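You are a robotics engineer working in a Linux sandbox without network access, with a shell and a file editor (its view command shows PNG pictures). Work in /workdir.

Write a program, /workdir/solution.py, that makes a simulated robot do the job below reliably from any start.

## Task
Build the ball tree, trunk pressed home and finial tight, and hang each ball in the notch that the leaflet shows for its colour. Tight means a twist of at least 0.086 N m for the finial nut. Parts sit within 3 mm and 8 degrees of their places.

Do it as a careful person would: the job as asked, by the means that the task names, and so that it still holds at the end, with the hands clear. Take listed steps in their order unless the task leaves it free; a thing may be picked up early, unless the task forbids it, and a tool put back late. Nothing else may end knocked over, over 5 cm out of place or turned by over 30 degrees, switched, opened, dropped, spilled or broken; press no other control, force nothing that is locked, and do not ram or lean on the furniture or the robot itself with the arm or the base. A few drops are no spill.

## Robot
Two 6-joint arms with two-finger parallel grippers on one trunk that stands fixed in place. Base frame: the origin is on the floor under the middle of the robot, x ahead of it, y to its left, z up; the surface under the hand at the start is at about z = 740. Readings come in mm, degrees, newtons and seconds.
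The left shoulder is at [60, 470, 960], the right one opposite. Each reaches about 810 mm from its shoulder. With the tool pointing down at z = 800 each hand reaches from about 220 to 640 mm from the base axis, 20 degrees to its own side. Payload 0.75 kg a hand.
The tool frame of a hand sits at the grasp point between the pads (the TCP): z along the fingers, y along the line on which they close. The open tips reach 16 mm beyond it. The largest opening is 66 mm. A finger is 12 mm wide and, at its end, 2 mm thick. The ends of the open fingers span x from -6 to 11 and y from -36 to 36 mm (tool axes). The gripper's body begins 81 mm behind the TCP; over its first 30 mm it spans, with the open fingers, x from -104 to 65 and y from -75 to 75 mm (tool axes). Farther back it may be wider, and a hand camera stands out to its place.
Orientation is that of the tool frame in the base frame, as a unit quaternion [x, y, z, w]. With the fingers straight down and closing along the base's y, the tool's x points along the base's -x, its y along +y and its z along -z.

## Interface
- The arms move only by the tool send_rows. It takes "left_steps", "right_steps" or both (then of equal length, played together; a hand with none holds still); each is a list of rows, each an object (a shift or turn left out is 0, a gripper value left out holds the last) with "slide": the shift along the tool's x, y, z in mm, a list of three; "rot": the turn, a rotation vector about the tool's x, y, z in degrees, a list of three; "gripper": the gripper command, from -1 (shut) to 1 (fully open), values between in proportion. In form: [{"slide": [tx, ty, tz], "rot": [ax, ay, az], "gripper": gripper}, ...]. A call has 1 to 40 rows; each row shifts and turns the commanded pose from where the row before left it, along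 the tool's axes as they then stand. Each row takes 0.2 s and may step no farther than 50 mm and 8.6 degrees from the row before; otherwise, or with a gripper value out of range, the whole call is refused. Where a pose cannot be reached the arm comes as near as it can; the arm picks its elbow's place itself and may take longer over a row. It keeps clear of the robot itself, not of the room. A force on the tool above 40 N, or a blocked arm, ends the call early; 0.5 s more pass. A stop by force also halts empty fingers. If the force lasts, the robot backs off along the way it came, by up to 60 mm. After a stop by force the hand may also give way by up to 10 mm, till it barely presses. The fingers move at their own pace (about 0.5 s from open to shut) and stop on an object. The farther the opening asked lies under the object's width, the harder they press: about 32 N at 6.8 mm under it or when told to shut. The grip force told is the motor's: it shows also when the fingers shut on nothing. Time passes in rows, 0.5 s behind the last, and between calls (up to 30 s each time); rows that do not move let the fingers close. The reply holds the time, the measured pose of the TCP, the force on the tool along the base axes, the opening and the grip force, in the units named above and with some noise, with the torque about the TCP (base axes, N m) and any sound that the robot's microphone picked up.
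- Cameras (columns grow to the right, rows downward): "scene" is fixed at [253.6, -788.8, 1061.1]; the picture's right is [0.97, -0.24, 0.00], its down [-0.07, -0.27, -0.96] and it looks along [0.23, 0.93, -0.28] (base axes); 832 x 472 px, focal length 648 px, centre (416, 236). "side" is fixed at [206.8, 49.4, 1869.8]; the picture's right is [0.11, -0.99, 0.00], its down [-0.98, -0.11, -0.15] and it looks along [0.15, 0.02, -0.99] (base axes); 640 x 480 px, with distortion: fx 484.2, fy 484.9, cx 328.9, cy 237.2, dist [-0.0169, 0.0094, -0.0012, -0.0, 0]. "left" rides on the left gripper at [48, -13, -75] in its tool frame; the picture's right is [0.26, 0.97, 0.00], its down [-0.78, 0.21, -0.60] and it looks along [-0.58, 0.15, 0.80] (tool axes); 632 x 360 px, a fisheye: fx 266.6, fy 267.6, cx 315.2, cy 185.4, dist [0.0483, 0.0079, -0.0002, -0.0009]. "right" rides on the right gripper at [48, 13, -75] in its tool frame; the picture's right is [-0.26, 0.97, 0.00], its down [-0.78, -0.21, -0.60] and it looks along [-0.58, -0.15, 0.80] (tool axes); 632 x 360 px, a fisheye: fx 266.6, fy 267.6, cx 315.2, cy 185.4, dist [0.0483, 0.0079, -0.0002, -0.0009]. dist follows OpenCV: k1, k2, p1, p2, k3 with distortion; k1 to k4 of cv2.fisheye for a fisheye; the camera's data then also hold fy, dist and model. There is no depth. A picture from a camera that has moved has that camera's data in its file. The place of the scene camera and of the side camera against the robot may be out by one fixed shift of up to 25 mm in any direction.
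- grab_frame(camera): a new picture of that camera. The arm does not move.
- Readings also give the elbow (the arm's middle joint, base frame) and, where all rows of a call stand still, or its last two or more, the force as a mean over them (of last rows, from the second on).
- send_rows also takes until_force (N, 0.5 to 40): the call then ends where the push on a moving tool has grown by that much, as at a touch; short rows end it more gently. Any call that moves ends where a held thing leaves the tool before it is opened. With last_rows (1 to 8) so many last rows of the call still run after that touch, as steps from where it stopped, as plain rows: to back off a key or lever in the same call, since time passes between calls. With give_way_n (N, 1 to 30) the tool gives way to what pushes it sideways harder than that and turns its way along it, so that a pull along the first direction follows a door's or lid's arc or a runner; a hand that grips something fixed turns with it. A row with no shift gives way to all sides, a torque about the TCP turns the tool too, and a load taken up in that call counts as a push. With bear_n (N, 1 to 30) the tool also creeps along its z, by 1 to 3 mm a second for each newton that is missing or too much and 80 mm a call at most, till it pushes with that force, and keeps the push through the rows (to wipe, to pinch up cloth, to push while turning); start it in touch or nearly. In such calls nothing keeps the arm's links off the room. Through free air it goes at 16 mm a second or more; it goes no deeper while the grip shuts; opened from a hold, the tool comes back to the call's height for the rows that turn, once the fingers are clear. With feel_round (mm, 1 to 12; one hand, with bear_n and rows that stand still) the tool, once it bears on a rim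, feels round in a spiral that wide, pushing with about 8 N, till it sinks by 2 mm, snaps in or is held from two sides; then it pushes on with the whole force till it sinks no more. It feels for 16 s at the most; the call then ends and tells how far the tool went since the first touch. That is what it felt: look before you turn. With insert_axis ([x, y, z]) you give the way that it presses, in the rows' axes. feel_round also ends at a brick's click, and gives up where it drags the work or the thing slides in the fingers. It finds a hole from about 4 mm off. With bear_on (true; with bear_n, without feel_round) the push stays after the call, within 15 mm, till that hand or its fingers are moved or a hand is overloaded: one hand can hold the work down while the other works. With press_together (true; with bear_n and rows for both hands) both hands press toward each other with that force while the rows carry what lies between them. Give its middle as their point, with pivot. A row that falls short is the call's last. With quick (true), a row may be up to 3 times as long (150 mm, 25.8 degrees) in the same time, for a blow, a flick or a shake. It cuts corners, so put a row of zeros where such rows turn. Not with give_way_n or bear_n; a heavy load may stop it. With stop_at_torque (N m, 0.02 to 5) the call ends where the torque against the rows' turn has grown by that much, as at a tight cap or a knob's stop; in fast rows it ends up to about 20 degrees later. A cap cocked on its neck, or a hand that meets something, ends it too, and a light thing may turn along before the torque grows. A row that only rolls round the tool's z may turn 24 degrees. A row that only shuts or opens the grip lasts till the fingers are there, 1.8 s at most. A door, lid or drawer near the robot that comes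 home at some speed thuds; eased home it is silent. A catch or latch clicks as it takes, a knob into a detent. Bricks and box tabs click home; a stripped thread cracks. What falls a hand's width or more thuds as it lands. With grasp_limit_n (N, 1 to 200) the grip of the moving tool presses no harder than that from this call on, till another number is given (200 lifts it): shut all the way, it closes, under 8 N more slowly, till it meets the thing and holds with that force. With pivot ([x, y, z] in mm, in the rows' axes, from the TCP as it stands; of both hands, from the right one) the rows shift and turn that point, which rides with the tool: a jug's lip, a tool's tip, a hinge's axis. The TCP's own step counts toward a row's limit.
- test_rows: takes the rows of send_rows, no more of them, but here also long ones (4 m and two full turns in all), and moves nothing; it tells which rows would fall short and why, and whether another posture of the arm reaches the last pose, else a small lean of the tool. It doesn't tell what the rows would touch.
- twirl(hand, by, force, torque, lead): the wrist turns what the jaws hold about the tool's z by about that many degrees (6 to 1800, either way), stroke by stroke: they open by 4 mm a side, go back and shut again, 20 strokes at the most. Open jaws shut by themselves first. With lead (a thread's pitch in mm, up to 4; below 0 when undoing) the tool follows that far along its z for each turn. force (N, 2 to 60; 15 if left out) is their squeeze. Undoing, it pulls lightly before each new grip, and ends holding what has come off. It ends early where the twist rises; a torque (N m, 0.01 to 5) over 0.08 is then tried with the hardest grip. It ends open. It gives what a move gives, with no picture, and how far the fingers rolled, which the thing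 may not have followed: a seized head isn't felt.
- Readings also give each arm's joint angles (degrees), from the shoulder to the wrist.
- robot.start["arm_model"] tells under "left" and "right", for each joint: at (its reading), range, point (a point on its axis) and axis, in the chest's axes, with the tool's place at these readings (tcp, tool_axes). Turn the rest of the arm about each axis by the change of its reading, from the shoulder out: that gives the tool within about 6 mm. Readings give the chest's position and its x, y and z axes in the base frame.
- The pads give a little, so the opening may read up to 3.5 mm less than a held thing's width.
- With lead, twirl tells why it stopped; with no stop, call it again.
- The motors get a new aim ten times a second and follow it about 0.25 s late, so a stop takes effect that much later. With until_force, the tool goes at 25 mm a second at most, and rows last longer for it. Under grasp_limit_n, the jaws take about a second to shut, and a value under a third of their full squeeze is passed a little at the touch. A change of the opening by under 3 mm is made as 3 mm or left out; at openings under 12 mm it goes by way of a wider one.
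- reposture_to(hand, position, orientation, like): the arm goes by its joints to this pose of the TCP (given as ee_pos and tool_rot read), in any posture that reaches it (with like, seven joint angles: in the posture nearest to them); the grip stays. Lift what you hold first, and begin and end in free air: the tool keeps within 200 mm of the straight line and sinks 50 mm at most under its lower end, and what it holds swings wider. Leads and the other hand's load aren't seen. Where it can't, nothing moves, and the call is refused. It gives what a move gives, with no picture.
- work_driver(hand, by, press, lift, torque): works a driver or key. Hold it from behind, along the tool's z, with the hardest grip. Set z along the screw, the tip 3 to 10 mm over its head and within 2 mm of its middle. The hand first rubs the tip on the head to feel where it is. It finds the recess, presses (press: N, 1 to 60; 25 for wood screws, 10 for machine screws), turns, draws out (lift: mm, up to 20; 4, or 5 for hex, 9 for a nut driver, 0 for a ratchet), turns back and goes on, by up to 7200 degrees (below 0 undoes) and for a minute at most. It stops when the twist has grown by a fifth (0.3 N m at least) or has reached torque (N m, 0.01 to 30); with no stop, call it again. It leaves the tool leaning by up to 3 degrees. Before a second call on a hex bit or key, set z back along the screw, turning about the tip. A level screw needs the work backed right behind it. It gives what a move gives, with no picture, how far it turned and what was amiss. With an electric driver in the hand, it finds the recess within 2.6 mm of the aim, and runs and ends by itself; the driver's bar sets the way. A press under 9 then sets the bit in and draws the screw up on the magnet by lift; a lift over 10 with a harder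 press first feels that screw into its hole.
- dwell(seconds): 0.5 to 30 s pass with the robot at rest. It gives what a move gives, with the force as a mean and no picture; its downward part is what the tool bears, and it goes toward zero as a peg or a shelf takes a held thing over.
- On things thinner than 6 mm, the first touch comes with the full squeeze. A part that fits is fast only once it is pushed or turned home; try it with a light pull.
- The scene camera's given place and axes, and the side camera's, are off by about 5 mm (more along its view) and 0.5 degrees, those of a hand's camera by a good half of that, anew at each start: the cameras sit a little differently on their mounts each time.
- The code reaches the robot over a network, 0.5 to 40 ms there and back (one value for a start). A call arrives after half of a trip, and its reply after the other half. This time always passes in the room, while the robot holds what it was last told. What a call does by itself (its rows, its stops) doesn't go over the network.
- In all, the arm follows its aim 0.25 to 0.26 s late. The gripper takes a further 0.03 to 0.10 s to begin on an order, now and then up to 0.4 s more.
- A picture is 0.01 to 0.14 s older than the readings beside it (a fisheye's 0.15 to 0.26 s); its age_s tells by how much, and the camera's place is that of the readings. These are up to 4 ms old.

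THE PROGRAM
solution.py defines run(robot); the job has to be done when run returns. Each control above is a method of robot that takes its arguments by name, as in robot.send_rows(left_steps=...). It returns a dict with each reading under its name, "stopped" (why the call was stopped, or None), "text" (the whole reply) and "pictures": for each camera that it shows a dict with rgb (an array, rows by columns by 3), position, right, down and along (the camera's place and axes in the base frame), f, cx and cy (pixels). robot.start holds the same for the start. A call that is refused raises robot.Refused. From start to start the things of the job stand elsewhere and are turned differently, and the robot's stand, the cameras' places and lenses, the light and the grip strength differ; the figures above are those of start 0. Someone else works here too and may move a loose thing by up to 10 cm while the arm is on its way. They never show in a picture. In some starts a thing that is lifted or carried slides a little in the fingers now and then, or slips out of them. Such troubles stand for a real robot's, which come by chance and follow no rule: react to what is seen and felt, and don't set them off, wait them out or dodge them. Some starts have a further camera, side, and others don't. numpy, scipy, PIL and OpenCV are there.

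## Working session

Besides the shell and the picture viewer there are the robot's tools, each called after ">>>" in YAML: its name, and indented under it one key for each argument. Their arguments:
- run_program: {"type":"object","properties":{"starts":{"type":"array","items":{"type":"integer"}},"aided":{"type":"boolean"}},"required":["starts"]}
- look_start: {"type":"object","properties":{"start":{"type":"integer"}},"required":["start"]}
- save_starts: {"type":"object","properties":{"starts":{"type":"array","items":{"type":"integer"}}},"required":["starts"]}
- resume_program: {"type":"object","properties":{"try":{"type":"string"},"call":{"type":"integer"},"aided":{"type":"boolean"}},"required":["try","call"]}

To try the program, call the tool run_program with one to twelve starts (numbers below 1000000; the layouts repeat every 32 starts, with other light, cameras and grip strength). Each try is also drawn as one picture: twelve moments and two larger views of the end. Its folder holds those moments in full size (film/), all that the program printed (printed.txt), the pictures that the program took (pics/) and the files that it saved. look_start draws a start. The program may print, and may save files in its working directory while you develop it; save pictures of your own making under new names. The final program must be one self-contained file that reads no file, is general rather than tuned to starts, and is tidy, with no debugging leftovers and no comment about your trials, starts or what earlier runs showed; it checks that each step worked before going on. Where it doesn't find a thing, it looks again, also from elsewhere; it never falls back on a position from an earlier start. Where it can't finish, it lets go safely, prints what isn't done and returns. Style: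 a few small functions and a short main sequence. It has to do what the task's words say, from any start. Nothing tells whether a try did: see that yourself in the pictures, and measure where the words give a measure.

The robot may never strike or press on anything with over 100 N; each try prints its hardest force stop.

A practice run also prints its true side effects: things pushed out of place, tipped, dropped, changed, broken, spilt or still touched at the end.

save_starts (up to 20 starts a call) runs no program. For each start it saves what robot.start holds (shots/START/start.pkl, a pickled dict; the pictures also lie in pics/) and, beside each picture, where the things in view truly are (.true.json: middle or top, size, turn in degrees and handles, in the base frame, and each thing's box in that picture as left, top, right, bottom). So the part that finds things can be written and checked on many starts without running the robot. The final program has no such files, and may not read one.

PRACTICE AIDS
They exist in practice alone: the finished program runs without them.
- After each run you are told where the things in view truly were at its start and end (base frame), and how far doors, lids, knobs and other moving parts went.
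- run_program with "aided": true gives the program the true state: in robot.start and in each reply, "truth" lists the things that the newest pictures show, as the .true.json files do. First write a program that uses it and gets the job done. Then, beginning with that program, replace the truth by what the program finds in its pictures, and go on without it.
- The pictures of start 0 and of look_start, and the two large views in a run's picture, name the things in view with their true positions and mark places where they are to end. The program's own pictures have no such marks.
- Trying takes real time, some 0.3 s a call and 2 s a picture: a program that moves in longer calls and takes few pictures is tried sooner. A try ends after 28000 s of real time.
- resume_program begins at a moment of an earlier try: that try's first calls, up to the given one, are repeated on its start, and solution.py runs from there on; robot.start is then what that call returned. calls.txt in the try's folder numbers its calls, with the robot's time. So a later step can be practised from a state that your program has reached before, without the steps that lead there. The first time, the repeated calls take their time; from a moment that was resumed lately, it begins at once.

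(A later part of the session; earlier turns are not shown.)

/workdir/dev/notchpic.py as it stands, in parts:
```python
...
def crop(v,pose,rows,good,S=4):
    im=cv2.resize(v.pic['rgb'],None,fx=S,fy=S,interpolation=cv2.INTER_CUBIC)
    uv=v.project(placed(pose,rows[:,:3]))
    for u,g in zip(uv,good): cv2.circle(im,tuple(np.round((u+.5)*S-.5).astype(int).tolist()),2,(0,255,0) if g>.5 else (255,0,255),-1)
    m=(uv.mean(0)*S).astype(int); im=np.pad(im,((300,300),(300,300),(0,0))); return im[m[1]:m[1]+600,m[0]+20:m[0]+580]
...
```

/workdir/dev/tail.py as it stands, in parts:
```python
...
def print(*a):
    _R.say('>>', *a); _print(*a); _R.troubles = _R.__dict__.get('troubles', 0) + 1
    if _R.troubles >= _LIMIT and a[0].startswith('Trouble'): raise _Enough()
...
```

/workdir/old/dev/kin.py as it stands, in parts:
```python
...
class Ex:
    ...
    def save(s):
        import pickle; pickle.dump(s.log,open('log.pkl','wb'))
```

View /workdir/runs/047_start167/film.png

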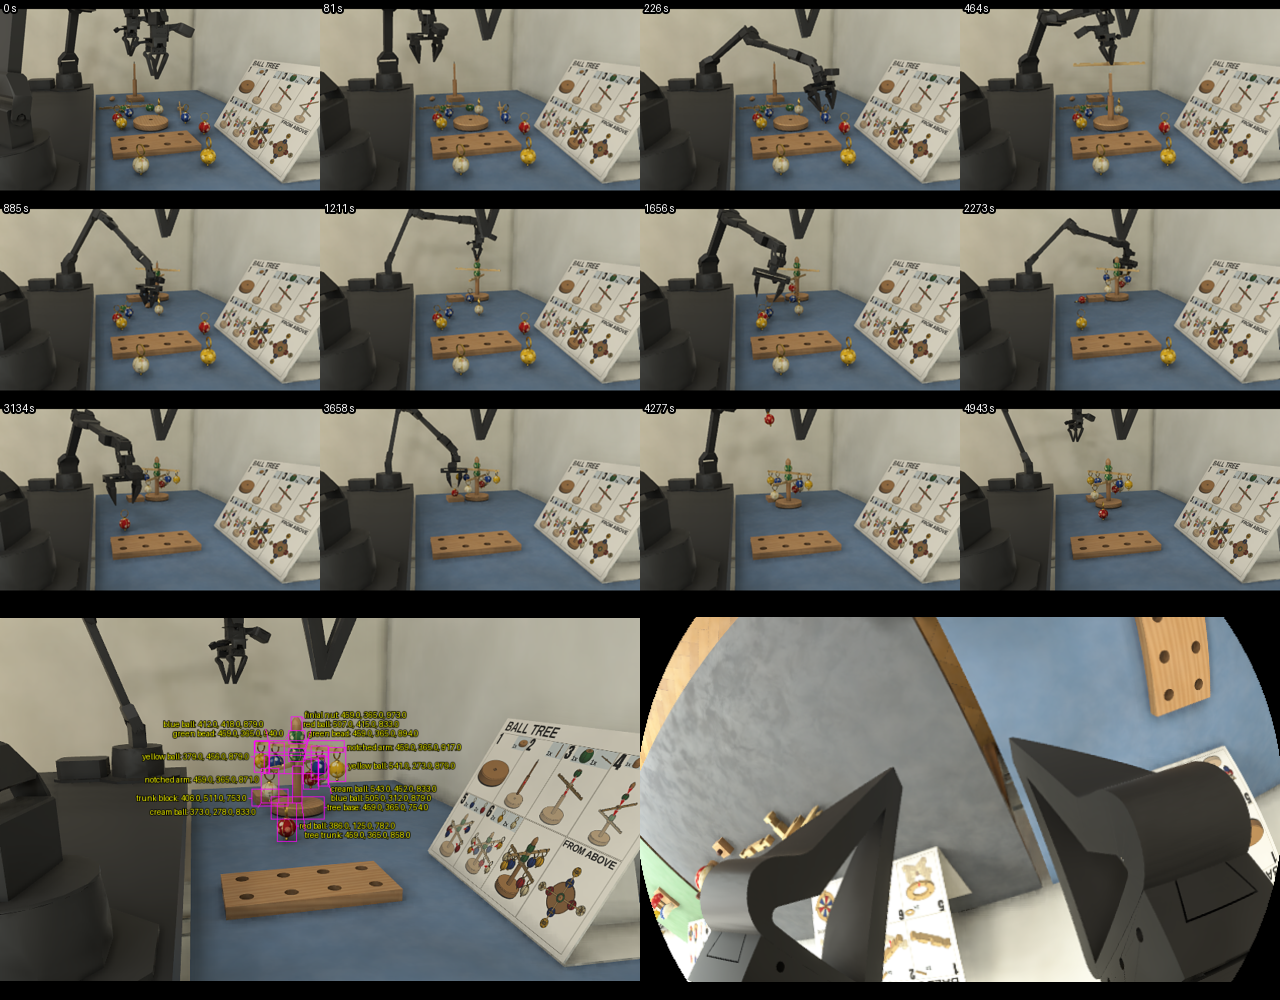

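```bash
cd /workdir; awk '$2>1200 && $2<2400 && $4=="grab_frame" {printf "%s:%d ", $1, $2}' runs/047_start167/calls.txt; echo; ls runs/047_start167/pics/*.png | sed 's/.*\///' | sort -n | awk -F_ '$1>700 && $1<1700' | tr '\n' ' '; ls dev
```

```text
932:1407 936:1419 939:1435 942:1444 945:1450 956:1464 961:1483 964:1485 967:1488 1001:1521 1014:1535 1018:1543 1021:1550 1025:1567 1028:1574 1032:1591 1044:1605 1047:1610 1068:1639 1071:1645 1075:1658 1090:1674 1095:1694 1098:1697 1132:1730 1136:1736 1139:1740 1142:1753 1146:1764 1149:1772 1161:1785 1164:1789 1188:1814 1191:1820 1194:1825 1205:1839 1210:1853 1213:1855 1241:1882 1254:1896 1266:1908 1270:1914 1273:1920 1276:1932 1279:1938 1282:1948 1292:1960 1296:1969 1299:1971 1302:1973 1339:2008 1353:2022 1357:2028 1361:2039 1364:2051 1367:2056 1370:2060 1383:2075 1387:2083 1390:2085 1393:2088 1416:2110 1420:2116 1423:2121 1427:2137 1430:2142 1433:2159 1445:2173 1448:2180 1471:2211 1474:2216 1477:2227 1489:2240 1494:2255 1497:2257 1521:2279 1531:2290 1543:2302 1555:2315 1567:2328 1571:2334 1574:2340 1577:2357 1580:2362 1583:2367 1593:2379 1598:2398 
711_left.png 714_left.png 717_left.png 720_left.png 723_left.png 738_left.png 742_left.png 745_left.png 749_left.png 770_left.png 773_left.png 776_left.png 779_left.png 784_left.png 988_left.png 993_left.png 996_left.png 999_left.png 1002_left.png 1013_left.png 1018_left.png 1021_left.png 1024_left.png 1059_left.png 1072_left.png 1076_left.png 1079_left.png 1083_right.png 1087_right.png 1091_right.png 1103_right.png 1106_right.png 1127_left.png 1130_left.png 1135_left.png 1150_left.png 1155_left.png 1158_left.png 1192_left.png 1196_left.png 1199_left.png 1203_left.png 1207_left.png 1210_left.png 1222_left.png 1225_left.png 1249_left.png 1252_left.png 1255_left.png 1266_left.png 1272_left.png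 1275_left.png 1303_left.png 1316_left.png 1328_left.png 1332_left.png 1335_left.png 1338_left.png 1341_left.png 1345_left.png 1355_left.png 1359_left.png 1362_left.png 1365_left.png 1402_left.png 1416_left.png 1420_left.png 1424_left.png 1428_left.png 1431_left.png 1434_left.png 1447_left.png 1451_left.png 1454_left.png 1457_left.png 1480_left.png 1484_left.png 1487_left.png 1491_right.png 1494_right.png 1498_right.png 1510_right.png 1513_right.png 1536_left.png 1539_left.png 1542_left.png 1554_left.png 1559_left.png 1562_left.png 1587_left.png 1597_left.png 1609_left.png 1621_left.png 1633_left.png 1637_left.png 1640_left.png 1643_left.png 1646_left.png 1649_left.png 1659_left.png 1665_left.png 1668_left.png 1671_left.png 1694_left.png __pycache__
cal.pk
dry.py
dry2.py
dry3.py
ed.py
edit.py
exset.py
exshow.py
extest.py
fr.py
fric.pk
fric.py
fric2.py
fric3.py
fric4.py
fric5.py
fric6.py
fric7.py
fric8.py
fric9.py
gripstat.py
hung.py
ihseq.py
ihshow.py
inhand.py
last.py
lib.py
mk.sh
mont.py
notcheval.py
notchpic.py
ov.py
percep.py
reex.py
series.py
tail.py
tl.py
tr.sh
x1.py
x2.py
x_plumb.py
```

```bash
cd /workdir; python3 - <<'E'
from PIL import Image
ims=[Image.open(f'runs/047_start167/film/{n}') for n in ('06_1656s.png','07_2273s.png')]
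print(ims[0].size)
w,h=ims[0].size
out=Image.new('RGB',(1400,600))
for i,im in enumerate(ims):
    c=im.crop((int(w*.22),int(h*.18),int(w*.62),int(h*.18)+int(w*.4*6/7))).resize((700,600),Image.LANCZOS)
    out.paste(c,(700*i,0))
out.save('v/a.png')
E
```

```text
(640, 400)
```

View /workdir/v/a.png

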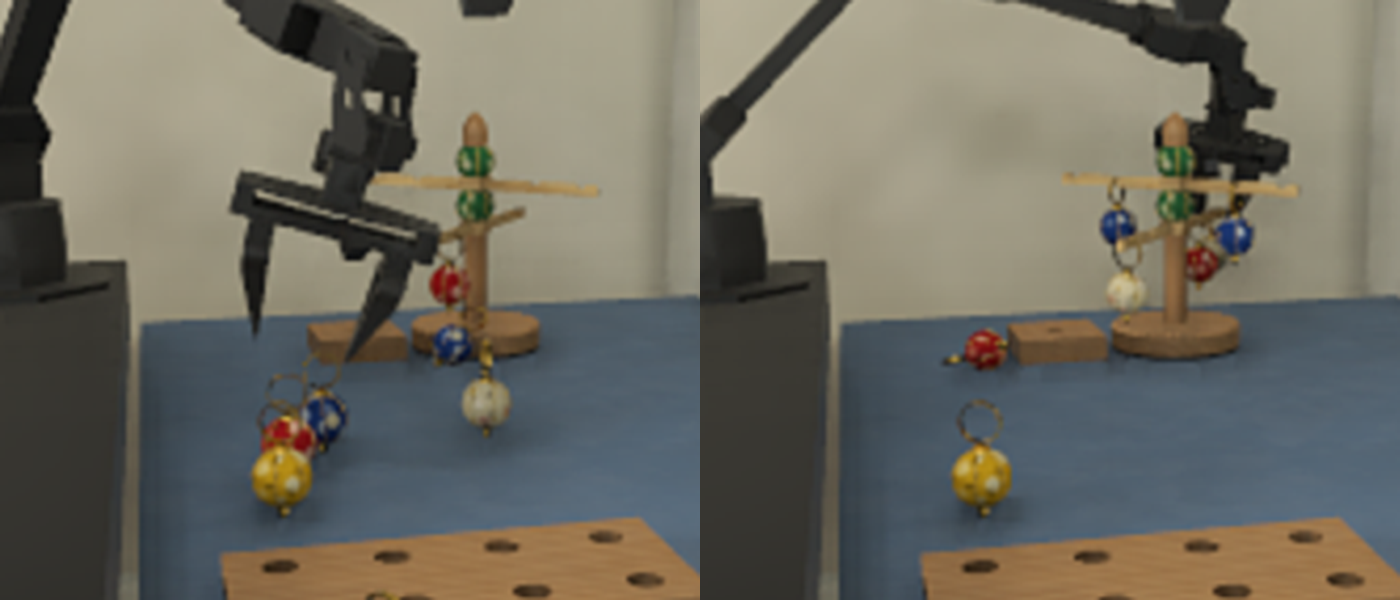

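```bash
cd /workdir; cat > dev/sheet.py <<'E'
import sys,glob,os,json
from PIL import Image, ImageDraw
d,a,b=sys.argv[1],int(sys.argv[2]),int(sys.argv[3])
cols=int(sys.argv[4]) if len(sys.argv)>4 else 6
fs=sorted((int(os.path.basename(f).split('_')[0]),f) for f in glob.glob(d+'/pics/*.png'))
fs=[(n,f) for n,f in fs if a<=n<=b]
w=1890//cols; h=w*360//632
out=Image.new('RGB',(w*cols,h*((len(fs)+cols-1)//cols)))
for i,(n,f) in enumerate(fs):
    im=Image.open(f).convert('RGB').resize((w,h),Image.LANCZOS)
    dr=ImageDraw.Draw(im); dr.rectangle((0,0,40,12),fill='black'); dr.text((2,0),str(n),fill='yellow')
    out.paste(im,(w*(i%cols),h*(i//cols)))
out.save('v/a.png'); print(len(fs),out.size)
E
python3 dev/sheet.py runs/047_start167 1100 1370; cat runs/047_start167/pics/1127_left.json | head -c 600
```

```text
34 (1890, 1074)
{"position": [251.8, 195.5, 922.6], "right": [0.8814, 0.4645, -0.0864], "down": [0.3523, -0.5243, 0.7752], "along": [0.3147, -0.7138, -0.6257], "f": 266.6, "cx": 315.2, "cy": 185.4, "fy": 267.6, "dist": [0.0483, 0.0079, -0.0002, -0.0009], "model": "fisheye", "age_s": 0.204}
```

View /workdir/v/a.png

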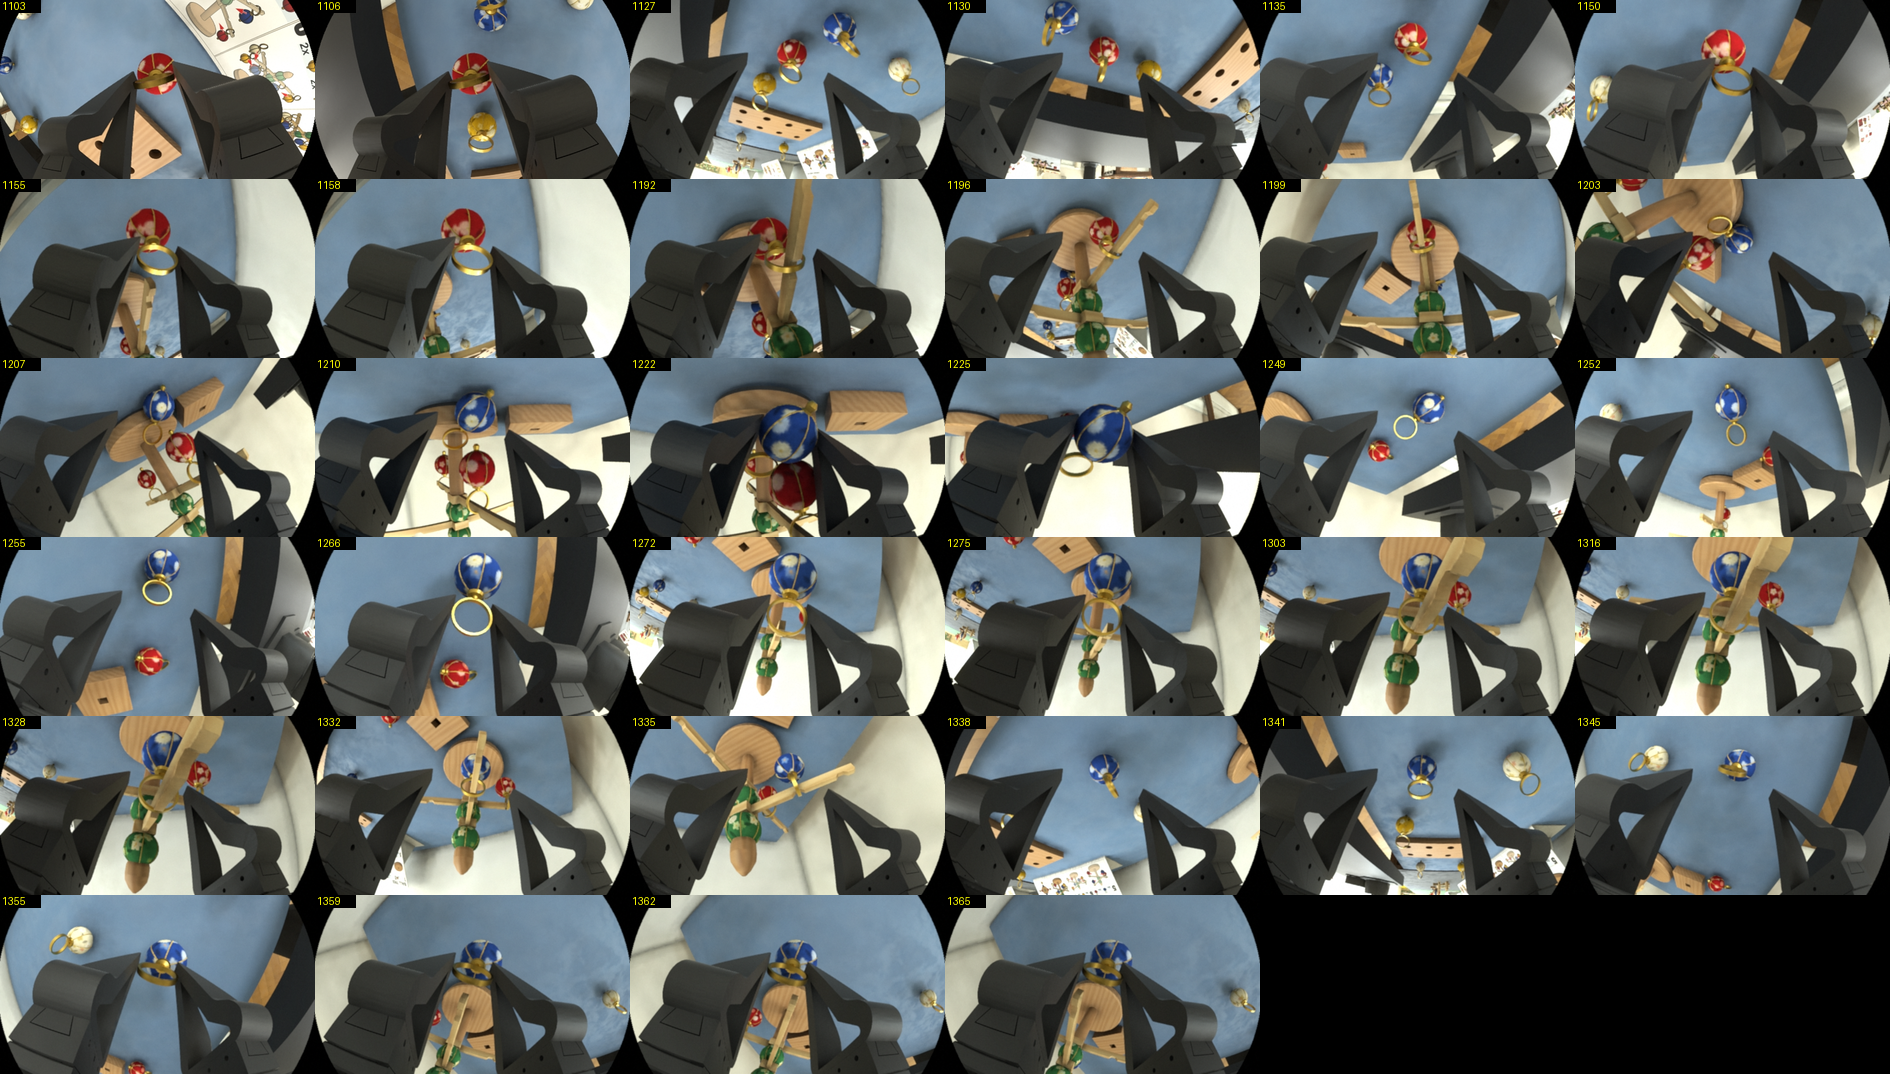

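```bash
cd /workdir; nproc; cat src/40_hand.py; cat dev/mk.sh dev/tail.py
```

```text
2


# ---------------------------------------------------------------- moving a hand

LENS_AXES = np.array([[-.2551, .9669, -.0004], [-.7754, -.2048, -.5973], [-.5776, -.1521, .802]]).T
OPEN = 66.0
# Spheres (x, y, z, radius) that stand for a finger, counted from its inner face, and for the gripper's body.
FINGER = np.array([(x, r + z * (z < 0) / -9, z, r) for z, r, xs in (
    (15, 1.5, (0, 7.5)), (9, 2.5, (-1, 7.5)), (1, 4, (-2, 3, 8)), (-9, 6.5, (-3, 8)), (-21, 9, (-6, 9)),
    (-34, 11, (-10, 2, 15)), (-47, 11, (-14, 2, 20)), (-60, 12, (-8, 12))) for x in xs])
BODY = np.array([(x, y, -83, 17) for x in (-11, 11) for y in range(-63, 64, 18)]
                + [(32, 11, -78, 15), (50, 11, -76, 21), (-12, -8, -112, 32), (-12, 8, -112, 32), (-55, 0, -118, 27)]
                + [(x, y, -112, 25) for x in (-85, -108) for y in (-11, 11)] + [(0, 0, -155, 44), (0, 0, -200, 44)])
FOREARM_SPHERES = np.array([(0, 0, z, 45) for z in range(0, 300, 45)])
HEIGHTS = [0, 860, 900, 950, 1000, 1050, 1100, 1160, 1230]
Way = collections.namedtuple("Way", "worst total path height asides")


class Hand:
    """An arm with its gripper and camera. Poses are true ones: the errors of the readings are taken out."""

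    def __init__(self, robot, side):
        self.robot, self.side = robot, side
        self.mirror = np.array([1, -1 if side == "left" else 1, 1])
        self.lens = shift(self.mirror * [48.65, 12.47, -74.24]) @ frame(
            self.mirror * LENS_AXES[:, 2], self.mirror * LENS_AXES[:, 0] * self.mirror[1])
        self.errors = np.zeros(15)
        self.parts, self.grips, self.marks = [], None, []
        self.parked, self.snapped, self.table_tones = False, False, None
        self.read(robot.start)
        self.goal, self.origin, self.shunned, self.twists = self.pose, self.pose, [], itertools.cycle((0, 20, -20))
        self.sent, self.bias = forward(self.q - softness(self.q)[0]), np.eye(4)

    @property
    def command(self):
        """The commanded pose: the sum of all rows sent, corrected by what the readings have shown."""
        return self.bias @ self.sent

    @property
    def shoulder(self):
        return SHOULDER[self.side] + self.errors[6:9]

    @property
    def pose(self):
        return self.true_pose(self.q)

    @property
    def load(self):
        return self.parts[0] if self.parts else None

    def true_pose(self, q):
        return shift(self.shoulder) @ forward(q + self.errors[:6])

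    def true_lens(self):
        return put_at(turn(self.errors[12:]) @ self.lens, at(self.lens) + self.errors[9:12])

    def joints(self, poses):
        return backward(shift(-self.shoulder) @ poses) - self.errors[:6]

    def slack(self, poses):
        """By how many degrees the joints stay within their limits."""
        q = self.joints(poses)
        return np.minimum(q - JOINT_LOW, JOINT_HIGH - q).min(-1)

    def bearing(self, point):
        return heading(point - self.shoulder)

    def range(self, point):
        return norm((point - self.shoulder) * FLAT)

    def dislike(self, poses):
        """A cost for poses like those at which the present step has met trouble."""
        return sum(60 * np.exp(-np.square((poses - bad) / [.75, .75, .75, 90]).sum((-2, -1))) for bad in self.shunned)

    def clearance(self, poses, opening, room, spare=0, limit=25):
        """The least gap between the room and the arm. All but the fingers count as thicker by spare."""
        finger = FINGER + [0, opening / 2, 0, 0]
        elbow = shift(self.shoulder) @ elbow_pose(self.joints(poses) + self.errors[:6])
        parts = ((poses, np.r_[finger, finger * [1, -1, 1, 1]], 0), (poses, BODY * np.r_[self.mirror, 1], spare),
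                 (elbow, FOREARM_SPHERES, spare))
        return np.min([(room.distance(placed(pose, spheres[:, :3]), spheres[:, 3].max() + more + limit + room.DOUBT)
                        - spheres[:, 3] - more).min(-1) for pose, spheres, more in parts], 0).clip(None, limit)

    def gaps(self, poses, opening, room):
        """The least gap between the room and the arm with its load."""
        gaps = self.clearance(poses, opening, room)
        if self.load:
            gaps = np.minimum(gaps, room.distance(placed(poses @ self.load.local, self.load.bulk), 30).min(-1))
        return gaps

    def read(self, reply):
        self.reading = shift(reply[self.side + "_ee_pos"] - SHOULDER[self.side])
        self.reading[:3, :3] = Rotation.from_quat(reply[self.side + "_tool_rot"]).as_matrix()
        self.q = backward(self.reading)
        self.width = reply[self.side + "_grip_width"]
        self.force = np.array(reply[self.side + "_contact_force"])
        self.twist = reply[self.side + "_torque"] @ axis(self.reading, 2)
        self.snapped |= "snap" in (reply.get("heard") or "")

    def play(self, rows, **options):
        try:
            reply = self.robot.send_rows(**{self.side + "_steps": rows}, **options)
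        except self.robot.Refused as refusal:
            raise Trouble("a move was refused: %s" % refusal)
        self.read(reply)
        if reply["stopped"]:
            self.sent, self.bias = self.reading, np.eye(4)
            raise Trouble("a move was %s" % reply["stopped"])
        if "out of reach" in reply["text"]:
            self.sent, self.bias = forward(self.q - softness(self.q)[0]), np.eye(4)
            raise Trouble("the %s hand fell short" % self.side)
        for row in rows:
            self.sent = self.sent @ shift(row["slide"]) @ turn(row["rot"])

    def send(self, commands, opening=None, learn=True, **options):
        """Sends commanded poses as rows. The bias takes up half of what the arm then misses them by."""
        poses, expected = [self.command], self.q
        for command in commands:
            poses += list(between(poses[-1], command, 48, 8.3))
            expected = comes_to_rest(expected, command)
        steps = inverse(poses[:-1]) @ poses[1:]
        rows = [{"slide": at(step).tolist(), "rot": turn_vector(step).tolist()} for step in steps]
        if opening is not None:
            rows[0]["gripper"] = float(np.clip(2 * opening / OPEN - 1, -1, 1))
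        for i in range(0, len(rows), 40):
            self.play(rows[i:i + 40], **options)
        if learn:
            aim = backward(self.command)
            self.bias = forward(aim + .5 * np.clip(self.q - expected, -1.5, 1.5)) @ inverse(forward(aim)) @ self.bias

    def track(self, path, opening=None):
        """Follows joint readings, each commanded ahead by the friction that will hold it back."""
        q, way, commands = self.q, np.zeros(6), []
        for i, goal in enumerate(path):
            ahead = path[min(i + 2, len(path) - 1)] - q
            way = np.where(abs(ahead) > .12, np.sign(ahead), way)
            sag, friction = softness(goal)
            commands.append(forward(goal - sag + way * friction))
            q = goal
        self.send(commands + commands[-1:], opening)

    def line(self, *poses, step=20):
        """Moves straight through the poses."""
        path = np.concatenate([between(a, b, step) for a, b in zip((self.pose,) + poses, poses)])
        if self.slack(path).min() < -3:
            raise Trouble("the %s hand cannot reach there" % self.side)
        self.track(self.joints(path))

    def nudge(self, goal, point=0 * Z):
        """Moves a point of the tool toward a goal near by, by a shift alone, which is finer than a turn."""
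        command = self.command
        for _ in range(30):
            miss = goal - placed(self.true_pose(comes_to_rest(self.q, command)), point)
            if norm(miss) > .05:
                command = shift(.6 * miss) @ command
        self.send(between(self.command, command, 4))

    def trim(self, goal, point=0 * Z, strict=0 * Z):
        """Brings a point of the tool within a millimetre of a goal, and closer still along the strict direction."""
        for _ in range(7 if strict.any() else 4):
            miss = placed(self.pose, point) - goal
            if norm(miss) > 1 or abs(miss @ strict) > .2:
                self.nudge(goal, point)

    def ease(self, bias):
        """Stops pressing on what the tool has touched since it had this bias."""
        self.bias = bias
        self.nudge(at(self.pose))

    def creep(self, start, goal, pace, point=0 * Z):
        """Steps a point of the tool along a line, to its end or until it is stuck. Returns the length that is left."""
        back, bias = unit(start - goal), self.bias
        left = [(placed(self.pose, point) - goal) @ back]
        while left[-1] > .7:
            if len(left) > 4 and left[-5] - left[-1] < 1.5 or len(left) > 1 and self.force @ back > 24:
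                self.ease(bias)
                break
            self.nudge(goal + back * max(left[-1] - pace, 0), point)
            left.append((placed(self.pose, point) - goal) @ back)
        return left[-1]

    def raised(self, q, height):
        """Joint readings like these that have the TCP at least about this high."""
        pose = self.true_pose(q)
        wrist = placed(pose, -Z * WRIST) - self.shoulder + Z * max(height - at(pose)[2], 0)
        reach = min(norm(wrist * FLAT), np.sqrt(max(590 ** 2 - wrist[2] ** 2, 1)))
        arm = self.joints(shift(self.shoulder + unit(wrist * FLAT) * reach + Z * (wrist[2] + WRIST)))[:3]
        pitch = q[4] + (q[1:3] - arm[1:]).sum() * np.cos(np.radians(q[3]))
        return np.clip(np.r_[arm, q[3], pitch, q[5]], JOINT_LOW, JOINT_HIGH)

    def judge(self, end, height, asides, opening, room):
        """A path that swerves by the asides next to its ends, and by how much it comes too close to the room."""
        up, down = ([q, aside] + [self.raised(aside, level) for level in (height - 200, height - 100, height)]
                    for q, aside in zip((self.q, end), np.clip([self.q, end] + asides, JOINT_LOW, JOINT_HIGH)))
        stops = np.array(up + down[::-1])
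        path = np.concatenate([np.linspace(a, b, int(max(abs(b - a) / [4, 3, 4, 7, 7, 7])) + 2)
                               for a, b in zip(stops, stops[1:]) if abs(b - a).max() > .5] + [stops[-1:]])
        poses = self.true_pose(np.insert(path, range(1, len(path)), (path[1:] + path[:-1]) / 2, 0))
        gaps = self.gaps(poses, opening, room)
        wanted = np.minimum(*[gaps[i] - 2 + .1 * norm(at(poses) - at(poses[i])) for i in (0, -1)]).clip(None, 22)
        return Way((wanted - gaps).max(), (wanted - gaps).clip(0).sum(), path, height, asides)

    def travel(self, goal, room, opening=None):
        """Goes to a pose by the lowest way that is free. If none is, its ends and its height are varied at random."""
        end, wide, random = self.joints(goal), max(opening or 0, self.width), np.random.default_rng(0)
        self.goal, self.parked, ways = goal, False, []
        for height in HEIGHTS:
            ways.append(self.judge(end, height, np.zeros((2, 6)), wide, room))
            if ways[-1].worst < 0:
                break
        for k in range(240):
            best = min(ways, key=lambda way: way.worst + .1 * way.total)
            if best.worst < k / 30:
                break
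            asides = np.where([[k % 3 == 0], [k % 3 == 1]], random.normal(0, [5, 5, 7, 9, 9, 9], (2, 6)), best.asides)
            ways.append(self.judge(end, random.choice(HEIGHTS) if k % 3 == 2 else best.height, asides, wide, room))
        if best.worst > 14:
            raise Trouble("the %s hand finds no free way" % self.side)
        self.track(best.path, opening)

    def grip(self, opening, force=200):
        self.send([self.command] * 3, opening, learn=False, grasp_limit_n=force)

    def release(self, opening):
        """Opens the fingers, only a little at first, so that a load settles between them."""
        if self.load:
            self.grip(self.width + 5)
            self.load.give_to(None)
        self.grip(opening)

    def look(self):
        self.read(self.robot.dwell(seconds=.5))
        return View(self.robot.grab_frame(camera=self.side)["pictures"][self.side], self)

    def facing(self, target, turns, distance):
        """The poses with these orientations from which the camera sees the target between the fingers."""
        sight = unit([-.36, -self.mirror[1] * .12, .92])
        return shift(target) @ turns @ shift(-at(self.lens) - np.multiply.outer(distance, sight))

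    def park(self, room):
        bearing = 15 if self.side == "left" else -10
        place = self.shoulder * FLAT + placed(about(Z, bearing), [260, 0, 1090])
        self.travel(put_at(downward(bearing), place), room)
        self.parked = True

    def viewpoint(self, target, room, others=()):
        """A free pose near by that shows the target from the side, and not as the other views do."""
        turns = downward(self.bearing(target) + np.arange(0, 360, 20), (0, 15, 30, 45), (0, 60, -60))
        poses = np.concatenate([self.facing(target, turns, distance) for distance in (175, 215, 270)])
        poses = poses[self.slack(poses) > 3]
        sights = placed(poses, at(self.lens)) - target
        cost = (abs(self.joints(poses) - self.q) @ [.3, .3, .3, .1, .1, .1] + .4 * norm(sights)
                + abs(angle(sights, Z) - 38) + self.dislike(poses))
        for view in others:
            cost += 2 * np.maximum(45 - angle(sights, view.eye - target), 0)
        lines = target + np.multiply.outer(np.arange(60, 160, 10), unit(sights))
        free = (self.clearance(poses, OPEN, room) > 22) & (room.distance(lines).min(0) > 2)
        if not free.any():
            raise Trouble("the %s hand gets no view of it" % self.side)
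        return poses[free][cost[free].argmin()]
#!/bin/bash
# mk.sh [final | RUN START CALL [experiment file]]
cd /workdir; cat src/*.py > solution.py; [ "$1" = final ] || cat dev/tail.py >> solution.py
[ -n "$3" ] && echo "_RESUME = ($1, $2, $3)" >> solution.py
[ -n "$4" ] && cat $4 >> solution.py
python3 -c "import solution" && wc -l solution.py


# ================================================================ practice harness
import os, pickle, time, traceback
np.set_printoptions(suppress=True, precision=1, linewidth=200)
class Logged:
    def __init__(s, robot):
        s._r = robot; s.start = robot.start; s.Refused = robot.Refused; s._f = open('log.pk', 'wb'); s.n = 0; s._w('start', {}, robot.start)
        s.truth = robot.start.get('truth'); s.out = open('out.txt', 'w'); s.t = 0; s.scene = None; s.cpu = time.process_time()
    def _w(s, name, k, r):
        r = dict(r); r['pictures'] = {c: dict(p, rgb=cv2.imencode('.png', p['rgb'])[1]) for c, p in r['pictures'].items()}
        pickle.dump((name, k, r), s._f); s._f.flush()
    def note(s, **k): pickle.dump(('note', k, {}), s._f); s._f.flush()
    def say(s, *a): _print('[%d %ds]' % (s.n, s.t), *a, file=s.out, flush=True)
    def __getattr__(s, name):
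        def call(**k):
            if name == 'grab_frame' and s.scene: s.note(state=_state(s.scene))
            r = getattr(s._r, name)(**k); s.n += 1; s._w(name, k, r); s.truth = r.get('truth') or s.truth; s.t = r.get('time', s.t)
            if r.get('stopped'): s.say('STOP', r['stopped'], r['left_contact_force'], r['right_contact_force'])
            for key in r:
                if 'sound' in key or 'heard' in key: s.say('SOUND', r[key])
            return r
        return call
_print = print
_LIMIT = 20
_RESUME = _EXPERIMENT = None
def print(*a):
    _R.say('>>', *a); _print(*a); _R.troubles = _R.__dict__.get('troubles', 0) + 1
    if _R.troubles >= _LIMIT and a[0].startswith('Trouble'): raise _Enough()
class _Enough(Exception): pass
def _state(sc):
    ix = lambda h: None if h is None else h.side if isinstance(h, Hand) else sc.things.index(h)
    seat = lambda t: t.seat and (ix(t.seat[0].holder), t.seat[0].sites[t.seat[1]], t.seat[0].entry, t.seat[0].lead)
    return dict(things=[(t.kind.name, ix(t.holder), t.local.copy(), t.rest.copy()) for t in sc.things], seats=[seat(t) for t in sc.things], stale=sc.stale,
                order=[[ix(p) for p in t.parts] for t in sc.things],
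                hands=[dict(errors=h.errors.copy(), tones=h.table_tones, sent=h.sent, bias=h.bias, snapped=h.snapped, parked=h.parked, grips=[k for k, v in globals().items() if v is h.grips and v is not None and k.isupper()]) for h in sc.hands])
def _show(p): return '%s x%.0f z(%.0f>%.0f)' % (at(p), heading(axis(p, 0)), heading(axis(p, 2)), angle(axis(p, 2), Z))
def _true(t):
    word = {'arm': 'notched', 'trunk': 'tree trunk'}.get(t.kind.name, t.kind.name)
    c = placed(t.pose, Z * {'base': -14, 'trunk': 90, 'finial': 3.5, 'board': -10, 'block': -13}.get(t.kind.name, -27 if t.kind in BALL_KINDS else 0))
    L = [u for u in _R.truth or [] if word in u['name']]
    if not L: return ''
    u = min(L, key=lambda u: norm(u['centre'] - c)); return 'true%+.0f%+.0f%+.0f y%d t%d' % (*(u['centre'] - c), u['yaw'], u['tilt'])
def _name(v): return next(k for k, w in globals().items() if w is v and k.isupper())
_fits = []
_fit_init = Fit.__init__
def _fi(self, *a, **k): _fit_init(self, *a, **k); _fits.append(self); del _fits[:-200]
Fit.__init__ = _fi
def _wrap(name, after=None, before=None):
    f = globals()[name]
    def g(*a, **k):
        pre = before(*a, **k) if before else None
        r = f(*a, **k)
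        if after: after(r, pre, *a, **k)
        return r
    globals()[name] = g
def _delta(a, b): return '%s %.1fdeg' % (at(b) - at(a), norm(turn_vector(inverse(a) @ b)))
def _pre_load(view, hand): _fits.clear(); return hand.load.local
_wrap('refit_load', lambda r, pre, view, hand: _R.say('   load', '%.2f max%.2f/%d' % (_fits[0].score, max(f.score for f in _fits), len(_fits)), _delta(pre, hand.load.local), 'w%.1f' % hand.width, _true(hand.load)), _pre_load)
def _pre_sight(views, t, **k): _fits.clear(); return t.pose
_wrap('sight', lambda r, pre, views, t, swing=False: _R.say('   sight', t.kind.name, ' '.join('%.2f/%.1f' % (f.match, f.seen) for f in _fits[:1] + _fits[1 + swing * 7 * sum(p.kind is ARM for p in t.root.parts):]), _delta(pre, t.pose), '' if r else 'FAILED'), _pre_sight)
_wrap('fit_on_entry', lambda r, pre, views, t: _R.say('   entry %.2f' % r.score, placed(inverse(t.seat[0].site(t.seat[1])), at(r.pose))))
_wrap('locate', lambda r, pre, kind, views, *a: _R.scene and _R.say('   locate', kind.name, '%.2f' % r.score, _show(r.pose)))
_wrap('examine', lambda r, pre, sc, t: _R.say('  examined', t.kind.name, _true(t)))
def _lean(p): return angle(axis(p, 2), -Z)
def _plan(sc, t, p):
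    end = p.places.site(p.site) @ p.turn
    return '%s %s %s cost%.0f lean%.0f>%.0f to %s %s' % (t.kind.name, p.hand.side, _name(p.grips), p.cost, _lean(t.pose @ p.grip), _lean(end @ p.grip), p.places.holder.kind.name if p.places.holder else 'table', _show(end))
_wrap('pick', lambda r, pre, sc, t, p: _R.say('  picked', _true(t)), lambda sc, t, p: _R.say(' PICK', _plan(sc, t, p)))
_wrap('put', None, lambda sc, t, p: _R.say(' PUT', _plan(sc, t, p)))
_creep = Hand.creep
def _sk(self, start, goal, pace, point=0 * Z):
    n = _R.n; r = _creep(self, start, goal, pace, point); _R.say('   creep', placed(self.pose, point) - goal, 'n%d' % (_R.n - n), self.force, 'STUCK' if r > .7 else ''); return r
Hand.creep = _sk
_wrap('goes_in', lambda r, pre, p, t: r or _R.say('   CAUGHT', _true(t), _true(_R.scene.trunk)))
def _aim(r, pre, sc, t, p): _R.say('   aimed %.2f/%d' % (_fits[-1].score, _fits[-1].good.sum()), lead_points(p)[1] - pre[0], 'yaw%.1f' % turn_vector(_fits[-1].pose @ inverse(pre[1]))[2], _yaws(sc))
def _yaws(sc):
    o = []
    for a in [sc.trunk] + [a for a in sc.base.parts if a.kind is ARM]:
        T = [t for t in _R.truth or [] if ('notched' if a.kind is ARM else 'trunk') in t['name'] and (a.kind is TRUNK or abs(t['centre'][2] - at(a.pose)[2]) < 10)]
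        o.append('%+.0f' % ((heading(axis(a.pose, 0)) - T[0]['yaw'] + 45) % 90 - 45) if T else '-')
    return 'dy ' + ' '.join(o)
_wrap('aim', _aim, lambda sc, t, p: (lead_points(p)[1], p.places.holder.pose))
def _notch(r, pre, v, t, site):
    T = [u for u in _R.truth or [] if u['name'] == t.kind.name]; u = min(T, key=lambda u: norm(u['centre'] - placed(r.pose, -27 * Z)), default=None)
    rel = inverse(site) @ r.pose; held = inverse(site) @ t.pose
    _R.say('   notch %.2f held r%+.0f p%+.0f side%+.2f -> roll%+.1f pitch%+.1f yaw%+.0f along%+.1f side%+.2f dz%+.1f' % (r.score, *np.degrees(np.arcsin(axis(held, 2)[1::-1])), placed(held, Z * RING_BORE)[1], *np.degrees(np.arcsin(axis(rel, 2)[1::-1])), (heading(axis(rel, 0)) + 90) % 180 - 90, placed(rel, -Z * RING_UP)[0], at(rel)[1], at(rel)[2]), 't%d' % u['tilt'] if u else '')
_wrap('fit_in_notch', _notch)
_wrap('believed', lambda r, pre, v, t, f: t.kind in BALL_KINDS and _R.say('   share %.2f' % colour_share(v, t.kind, placed(f.pose, t.kind.middle))))
_wrap('find_again', lambda r, pre, v, t, a: _R.say('   found' if r else '   NOT FOUND', t.kind.name, _delta(pre, t.pose), _true(t)), lambda v, t, a: t.pose)
_wrap('move_aside', lambda r, pre, sc, o: r and _R.say('MOVED ASIDE'))
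_wrap('look_again', None, lambda sc: _R.say('LOOK AGAIN'))
_wrap('screw_stroke', lambda r, pre, h, tw: _R.say('   twists', len(tw), ' '.join('%d' % (100 * x) for x in tw[pre:]), h.force), lambda h, tw: len(tw))
for _n in ('bring', 'make_ready', 'make_room', 'press_home', 'move_tree', 'tighten', 'put_back', 'stand_down'):
    _wrap(_n, None, lambda sc, *a, _n=_n: _R.say(_n.upper(), a[0].kind.name if a and isinstance(a[0], Thing) else '', 'cpu%d' % (time.process_time() - _R.cpu)))
_places = []
_places_init = Places.__init__
def _pi(self, *a, **k):
    _places_init(self, *a, **k)
    if self.keeps: _places.append(self)
Places.__init__ = _pi
_KINDS = {k.name: k for k in [BASE, BOARD, BLOCK, TRUNK] + PARTS}
def _restore(sc, st, goals=()):
    T = sc.things; H = {h.side: h for h in sc.hands}; sc.stale = st.get('stale', False); sc.troubled = False
    if not T: T += [Thing(_KINDS[k], loc) for k, _, loc, _ in st['things']]
    for x in T + sc.hands: x.parts = []
    for i, (t, (_, ho, loc, rest)) in enumerate(zip(T, st['things'])):
        t.holder = None if ho is None else H[ho] if isinstance(ho, str) else T[ho]; t.local, t.rest, t.seat = loc, rest, None
        if t.holder: t.holder.parts.append(t)
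        s = st.get('seats', [None] * len(T))[i]
        if s:
            same = [g for g in list(goals) + _places[::-1] if g.holder is T[s[0]] and np.allclose(g.sites[0], s[1])]
            t.seat = (same[0] if same else Places(T[s[0]], s[1], np.eye(4), s[2], [], lead=s[3])), 0
    for h, d in zip(sc.hands, st['hands']):
        h.errors, h.table_tones, h.grips = d['errors'], d['tones'], globals().get(d['grips'][0]) if d['grips'] else None
        h.sent, h.bias, h.snapped, h.parked = d.get('sent', d.get('command')), d.get('bias', np.eye(4)), d.get('snapped', False), d['parked']
    sc.base, sc.board, sc.block, sc.trunk = [[t for t in T if t.kind is k][0] for k in (BASE, BOARD, BLOCK, TRUNK)]
def _notes():
    out = []; n = 0
    with open('/workdir/runs/%03d_start%d/log.pk' % _RESUME[:2], 'rb') as f:
        while True:
            try: name, k, r = pickle.load(f)
            except Exception: return out
            if name == 'note': n = k.get('offset', n); out.append(dict(k, n=n))
            elif name != 'start': n += 1
_top = dict(k=0, depth=0, notes=[], until=-1)
def _toplevel(name):
    f = globals()[name]
    def g(sc, *a, **kw):
        if _top['depth']: return f(sc, *a, **kw)
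        _top['k'] += 1; k = _top['k']; goals = [x for x in a if isinstance(x, Places)]
        if k < _top['until']:
            st = next(n for n in _top['notes'] if n.get('end') == k); _restore(sc, st['state'], goals); _R.note(end=k, state=st['state']); return st.get('result')
        if k == _top['until']: _restore(sc, _top['check'], goals)
        _top['depth'] += 1
        try: r = f(sc, *a, **kw)
        finally: _top['depth'] -= 1
        _R.note(end=k, state=_state(sc), result=r if isinstance(r, bool) else None); return r
    globals()[name] = g
_persist = persist
def persist(sc, step, *a, **k):
    def logged(): _R.note(check=_top['k'], state=_state(sc)); return step()
    return _persist(sc, logged, *a, **k)
for _n in ('bring', 'make_ready', 'move_tree', 'persist'): _toplevel(_n)
_scene_init = Scene.__init__
def _si(self, hands):
    if _RESUME:
        N = _top['notes'] = _notes(); first = next(n for n in N if 'top' in n); self.hands, self.things, self.top, self.walls = hands, [], first['top'], first['walls']
        _restore(self, first['state']); _R.n = _RESUME[2]; _R.note(offset=_R.n)
        last = [n for n in N if 'state' in n and n['n'] <= _R.n and ('check' in n or _EXPERIMENT)][-1]
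        if _EXPERIMENT: _R.scene = self; _R.note(top=self.top, walls=self.walls); _restore(self, last['state']); _EXPERIMENT(self); raise _Enough()
        assert last['n'] == _R.n, last['n']
        _top['until'], _top['check'] = last['check'], last['state']
    else: _scene_init(self, hands)
    _R.scene = self; _R.note(top=self.top, walls=self.walls, state=_state(self))
    _R.say('SCENE', *[h.errors for h in hands])
Scene.__init__ = _si
_run = run
def run(robot):
    global _R
    _R = Logged(robot)
    try: _run(_R)
    except _Enough: pass
    except Exception: _R.say('CRASH', traceback.format_exc()[-900:]); raise
    finally: _R.say('END cpu%d' % (time.process_time() - _R.cpu))
```

```bash
cd /workdir; cat dev/dry3.py; grep -n "BALL_KINDS\|^BALLS\|TAIL" src/35_things.py src/30_outlines.py | head -20; sed -n '/^class Thing/,$p' src/35_things.py
```

```text
"""kinematic dry run: the whole job with an ideal robot and no perception"""
import sys; sys.path.insert(0,'/workdir/dev')
from dry import *
import dry,lib
G=vars(lib); LOG=[]; PL=[]
PIC=START['pictures']['left']
def track(h,path,opening=None):
    s=np.minimum(path-JOINT_LOW,JOINT_HIGH-path).min()
    if s<-3.1: LOG.append('LIMIT%.0f'%s)
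    h.q=path[-1].copy(); h.width=h.width if opening is None else opening
def nudge(h,goal,point=0*Z): h.q=h.joints(shift(goal-placed(h.pose,point))@h.pose)
def grip(h,opening,force=200): h.width=opening or h.want
def hlook(h):
    v=View(PIC,h); v.hidden=np.zeros((360,632),np.float32); return v
Hand.track,Hand.nudge,Hand.grip,Hand.look=track,nudge,grip,hlook; Hand.ease=lambda h,b:None
_take=take
def take2(sc,t,h,g,grip): h.want=g.width; _take(sc,t,h,g,grip)
def refit2(sc,views,t,radius=0):
    if t.seat and t.kind in BALL_KINDS: t.pose=t.seat[0].site(t.seat[1])
    elif t.kind in BALL_KINDS and t.tilt<30: t.pose=t.kind.posed(t.middle,about(Z,heading(axis(t.pose,0))))
    t.rest=t.pose; return True
def press(sc):
    h=take_in_place(sc,sc.base,PRESS_GRIPS); h.release(36); back_off(h); return True
def tight(sc,nut,tw):
    h=take_in_place(sc,nut,NUT_TOP_GRIPS); h.release(44); back_off(h); return True
_pick=pick
def pick2(sc,t,p):
    k='' if p.places.keeps and p.places.holder is not sc.block else 'H' if p.places.holder else 'T'
    a,b=lean(t.pose@p.grip),lean(p.places.site(p.site)@p.turn@p.grip)
    if t.kind is BASE: k+='q%d'%min(p.hand.joints(t.pose@p.grip)[2],p.hand.joints(p.places.site(p.site)@p.turn@p.grip)[2])
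    if p.places.holder and p.places.holder.kind is ARM and p.places.costs[0,np.argmin(norm((p.places.turns-p.turn).reshape(-1,16)))]>12: k+='~%d/%d'%((heading(axis(p.turn,0))+90)%180-90,abs(np.degrees(np.arcsin(p.turn[1,2]))))
    if k or max(a,b)>61 or V: LOG.append('%s%s%d>%d%s'%(t.kind.name[:2],p.hand.side[0].upper(),a,b,k))
    _pick(sc,t,p)
_judge=Hand.judge; N=[0]
def judge(h,*a): N[0]+=1; w=_judge(h,*a); N.append(w); return w
Hand.judge=judge; _travel=Hand.travel
def travel(h,*a,**k):
    N[:]=[0]; _travel(h,*a,**k); b=min(N[1:],key=lambda w:w.worst+.1*w.total)
    if b.worst>3 or N[0]>60: LOG.append('way%.0f/%d'%(b.worst,N[0]))
Hand.travel=travel
def aim2(sc,t,p):
    if len(peeks(sc,p.hand,entry_pose(p,t),lead_points(p)[1:2]))<3: LOG.append('peek')
G.update(take=take2,refit_load=lambda v,h:None,sight=lambda v,t:True,find_again=lambda *a:True,refit=refit2,press_home=press,tighten=tight,pick=pick2,aim=aim2,
         colour_share=lambda *a:1,print=lambda s:LOG.append('<%s>'%s[9:]),look_again=lambda sc:setattr(sc,'stale',False))
class _F:
    n=0
    def __init__(s,v,b,site): _F.n+=1; s.score=1; s.pose=site@about(X,3*(_F.n%2))@about(Z,heading(axis(inverse(site)@b.pose,0)))
G.update(fit_in_notch=_F)
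_mr=make_room
def mr(sc,t): LOG.append('ROOM'); _mr(sc,t)
G.update(make_room=mr)
V='V' in sys.argv
for s in eval(sys.argv[1]):
    sc=fake(s,int(os.environ.get('SEED',0))); sc.trunk.seat=socket(sc.block),0; sc.stale=sc.troubled=False; LOG.clear(); t0=time.time()
    for t in sc.things:
        if not t.holder: t.pose=t.rest=shift(X*float(os.environ.get('DX',0)))@t.pose
    for h in sc.hands: h.park(sc.room()); h.force=0*Z
    try: fetch_far_balls(sc); LOG.append("|"); hang_balls(sc,*build_tree(sc)); stand_down(sc)
    except Trouble as e: LOG.append('FAILED %s'%e); PL.append(plot(sc,None))
    print(s,' '.join(LOG),'%.0fs'%(time.time()-t0),flush=True)
if PL: mont(PL[:6],2,scale=.6,rgb=False)
src/35_things.py:56:BALLS = {colour: Kind(colour + " ball", ball_outline, BALL_BODY, 28, BALL_POSTURES, middle=-Z * RING_UP, colour=colour,
src/35_things.py:58:BALL_KINDS, SUPPORTS = list(BALLS.values()), [BASE, BOARD, BLOCK]
src/35_things.py:103:                 for part in self.parts if part.kind not in BALL_KINDS]
src/30_outlines.py:9:BALL, RING, RING_BORE, RING_UP, TAIL = 21, 15, 13.3, 40, 29
class Thing:
    """A thing with its pose. It moves with its holder, which is another thing or a hand.

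    Its rest is where it last lay, and its berth is how far the tree has to keep from it there. Its stops are the
    places from which it has been taken.
    """

    def __init__(self, kind, pose):
        self.kind, self.holder, self.local, self.parts = kind, None, pose, []
        self.seat, self.rest, self.berth, self.stops = None, pose, 0, []

    @property
    def pose(self):
        return self.local if self.holder is None else self.holder.pose @ self.local

    @pose.setter
    def pose(self, pose):
        self.local = pose if self.holder is None else inverse(self.holder.pose) @ pose

    def give_to(self, holder):
        pose = self.pose
        if self.holder:
            self.holder.parts.remove(self)
        if holder:
            holder.parts.append(self)
        self.holder, self.pose = holder, pose

    @property
    def family(self):
        return [self] + [member for part in self.parts for member in part.family]

    @property
    def root(self):
        return self.holder.root if isinstance(self.holder, Thing) else self

    @property
    def mark(self):
        return self.kind.mark - .15 * bool(self.root.parts)

    def outline(self, eye):
        """The outline of the thing with its parts, but without the balls, which swing."""
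        parts = [moved(part.outline(placed(inverse(part.local), eye)), part.local)
                 for part in self.parts if part.kind not in BALL_KINDS]
        rows = np.concatenate([self.own_outline(eye)] + parts)
        for part in self.parts:
            if part.kind is BEAD:
                rows = rows[~behind_sphere(rows[:, :3], at(part.local), 19, eye)]
        return rows

    def own_outline(self, eye):
        """The outline without any hole that the trunk fills."""
        rows = self.kind.shape(eye)
        return rows[rows[:, 9] != HOLE] if self.root.parts else rows

    def level(self):
        """Sets a support flat on the table."""
        self.pose = shift(at(self.pose) * FLAT + Z * (TABLE + self.kind.level)) @ about(Z, heading(axis(self.pose, 0)))

    @property
    def points(self):
        return placed(self.pose, self.kind.body)

    @property
    def bulk(self):
        """A few hundred points on the thing and on all that it holds, in its own frame."""
        points = placed(inverse(self.pose), np.concatenate([member.points for member in self.family]))
        return points[::len(points) // 300 + 1]

    @property
    def middle(self):
        return placed(self.pose, self.kind.middle)

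    @property
    def tilt(self):
        return angle(axis(self.pose, 2), Z)


class Room:
    """Tells how far points are from the floor, the robot's trunk and two sets of obstacles."""

    PLATFORM = np.array([185, 900])
    DOUBT = 5

    def __init__(self, rough=(), exact=(), floor=TABLE):
        self.floor = floor
        self.sets = [(cKDTree(np.concatenate(points)), doubt)
                     for points, doubt in ((rough, self.DOUBT), (exact, 0)) if len(points)]

    def distance(self, points, limit=70):
        found = [points[..., 2] - self.floor, norm((points[..., ::2] - self.PLATFORM).clip(0)) - self.DOUBT]
        found += [tree.query(points, distance_upper_bound=limit)[0] - doubt for tree, doubt in self.sets]
        return np.min(found, 0)
```

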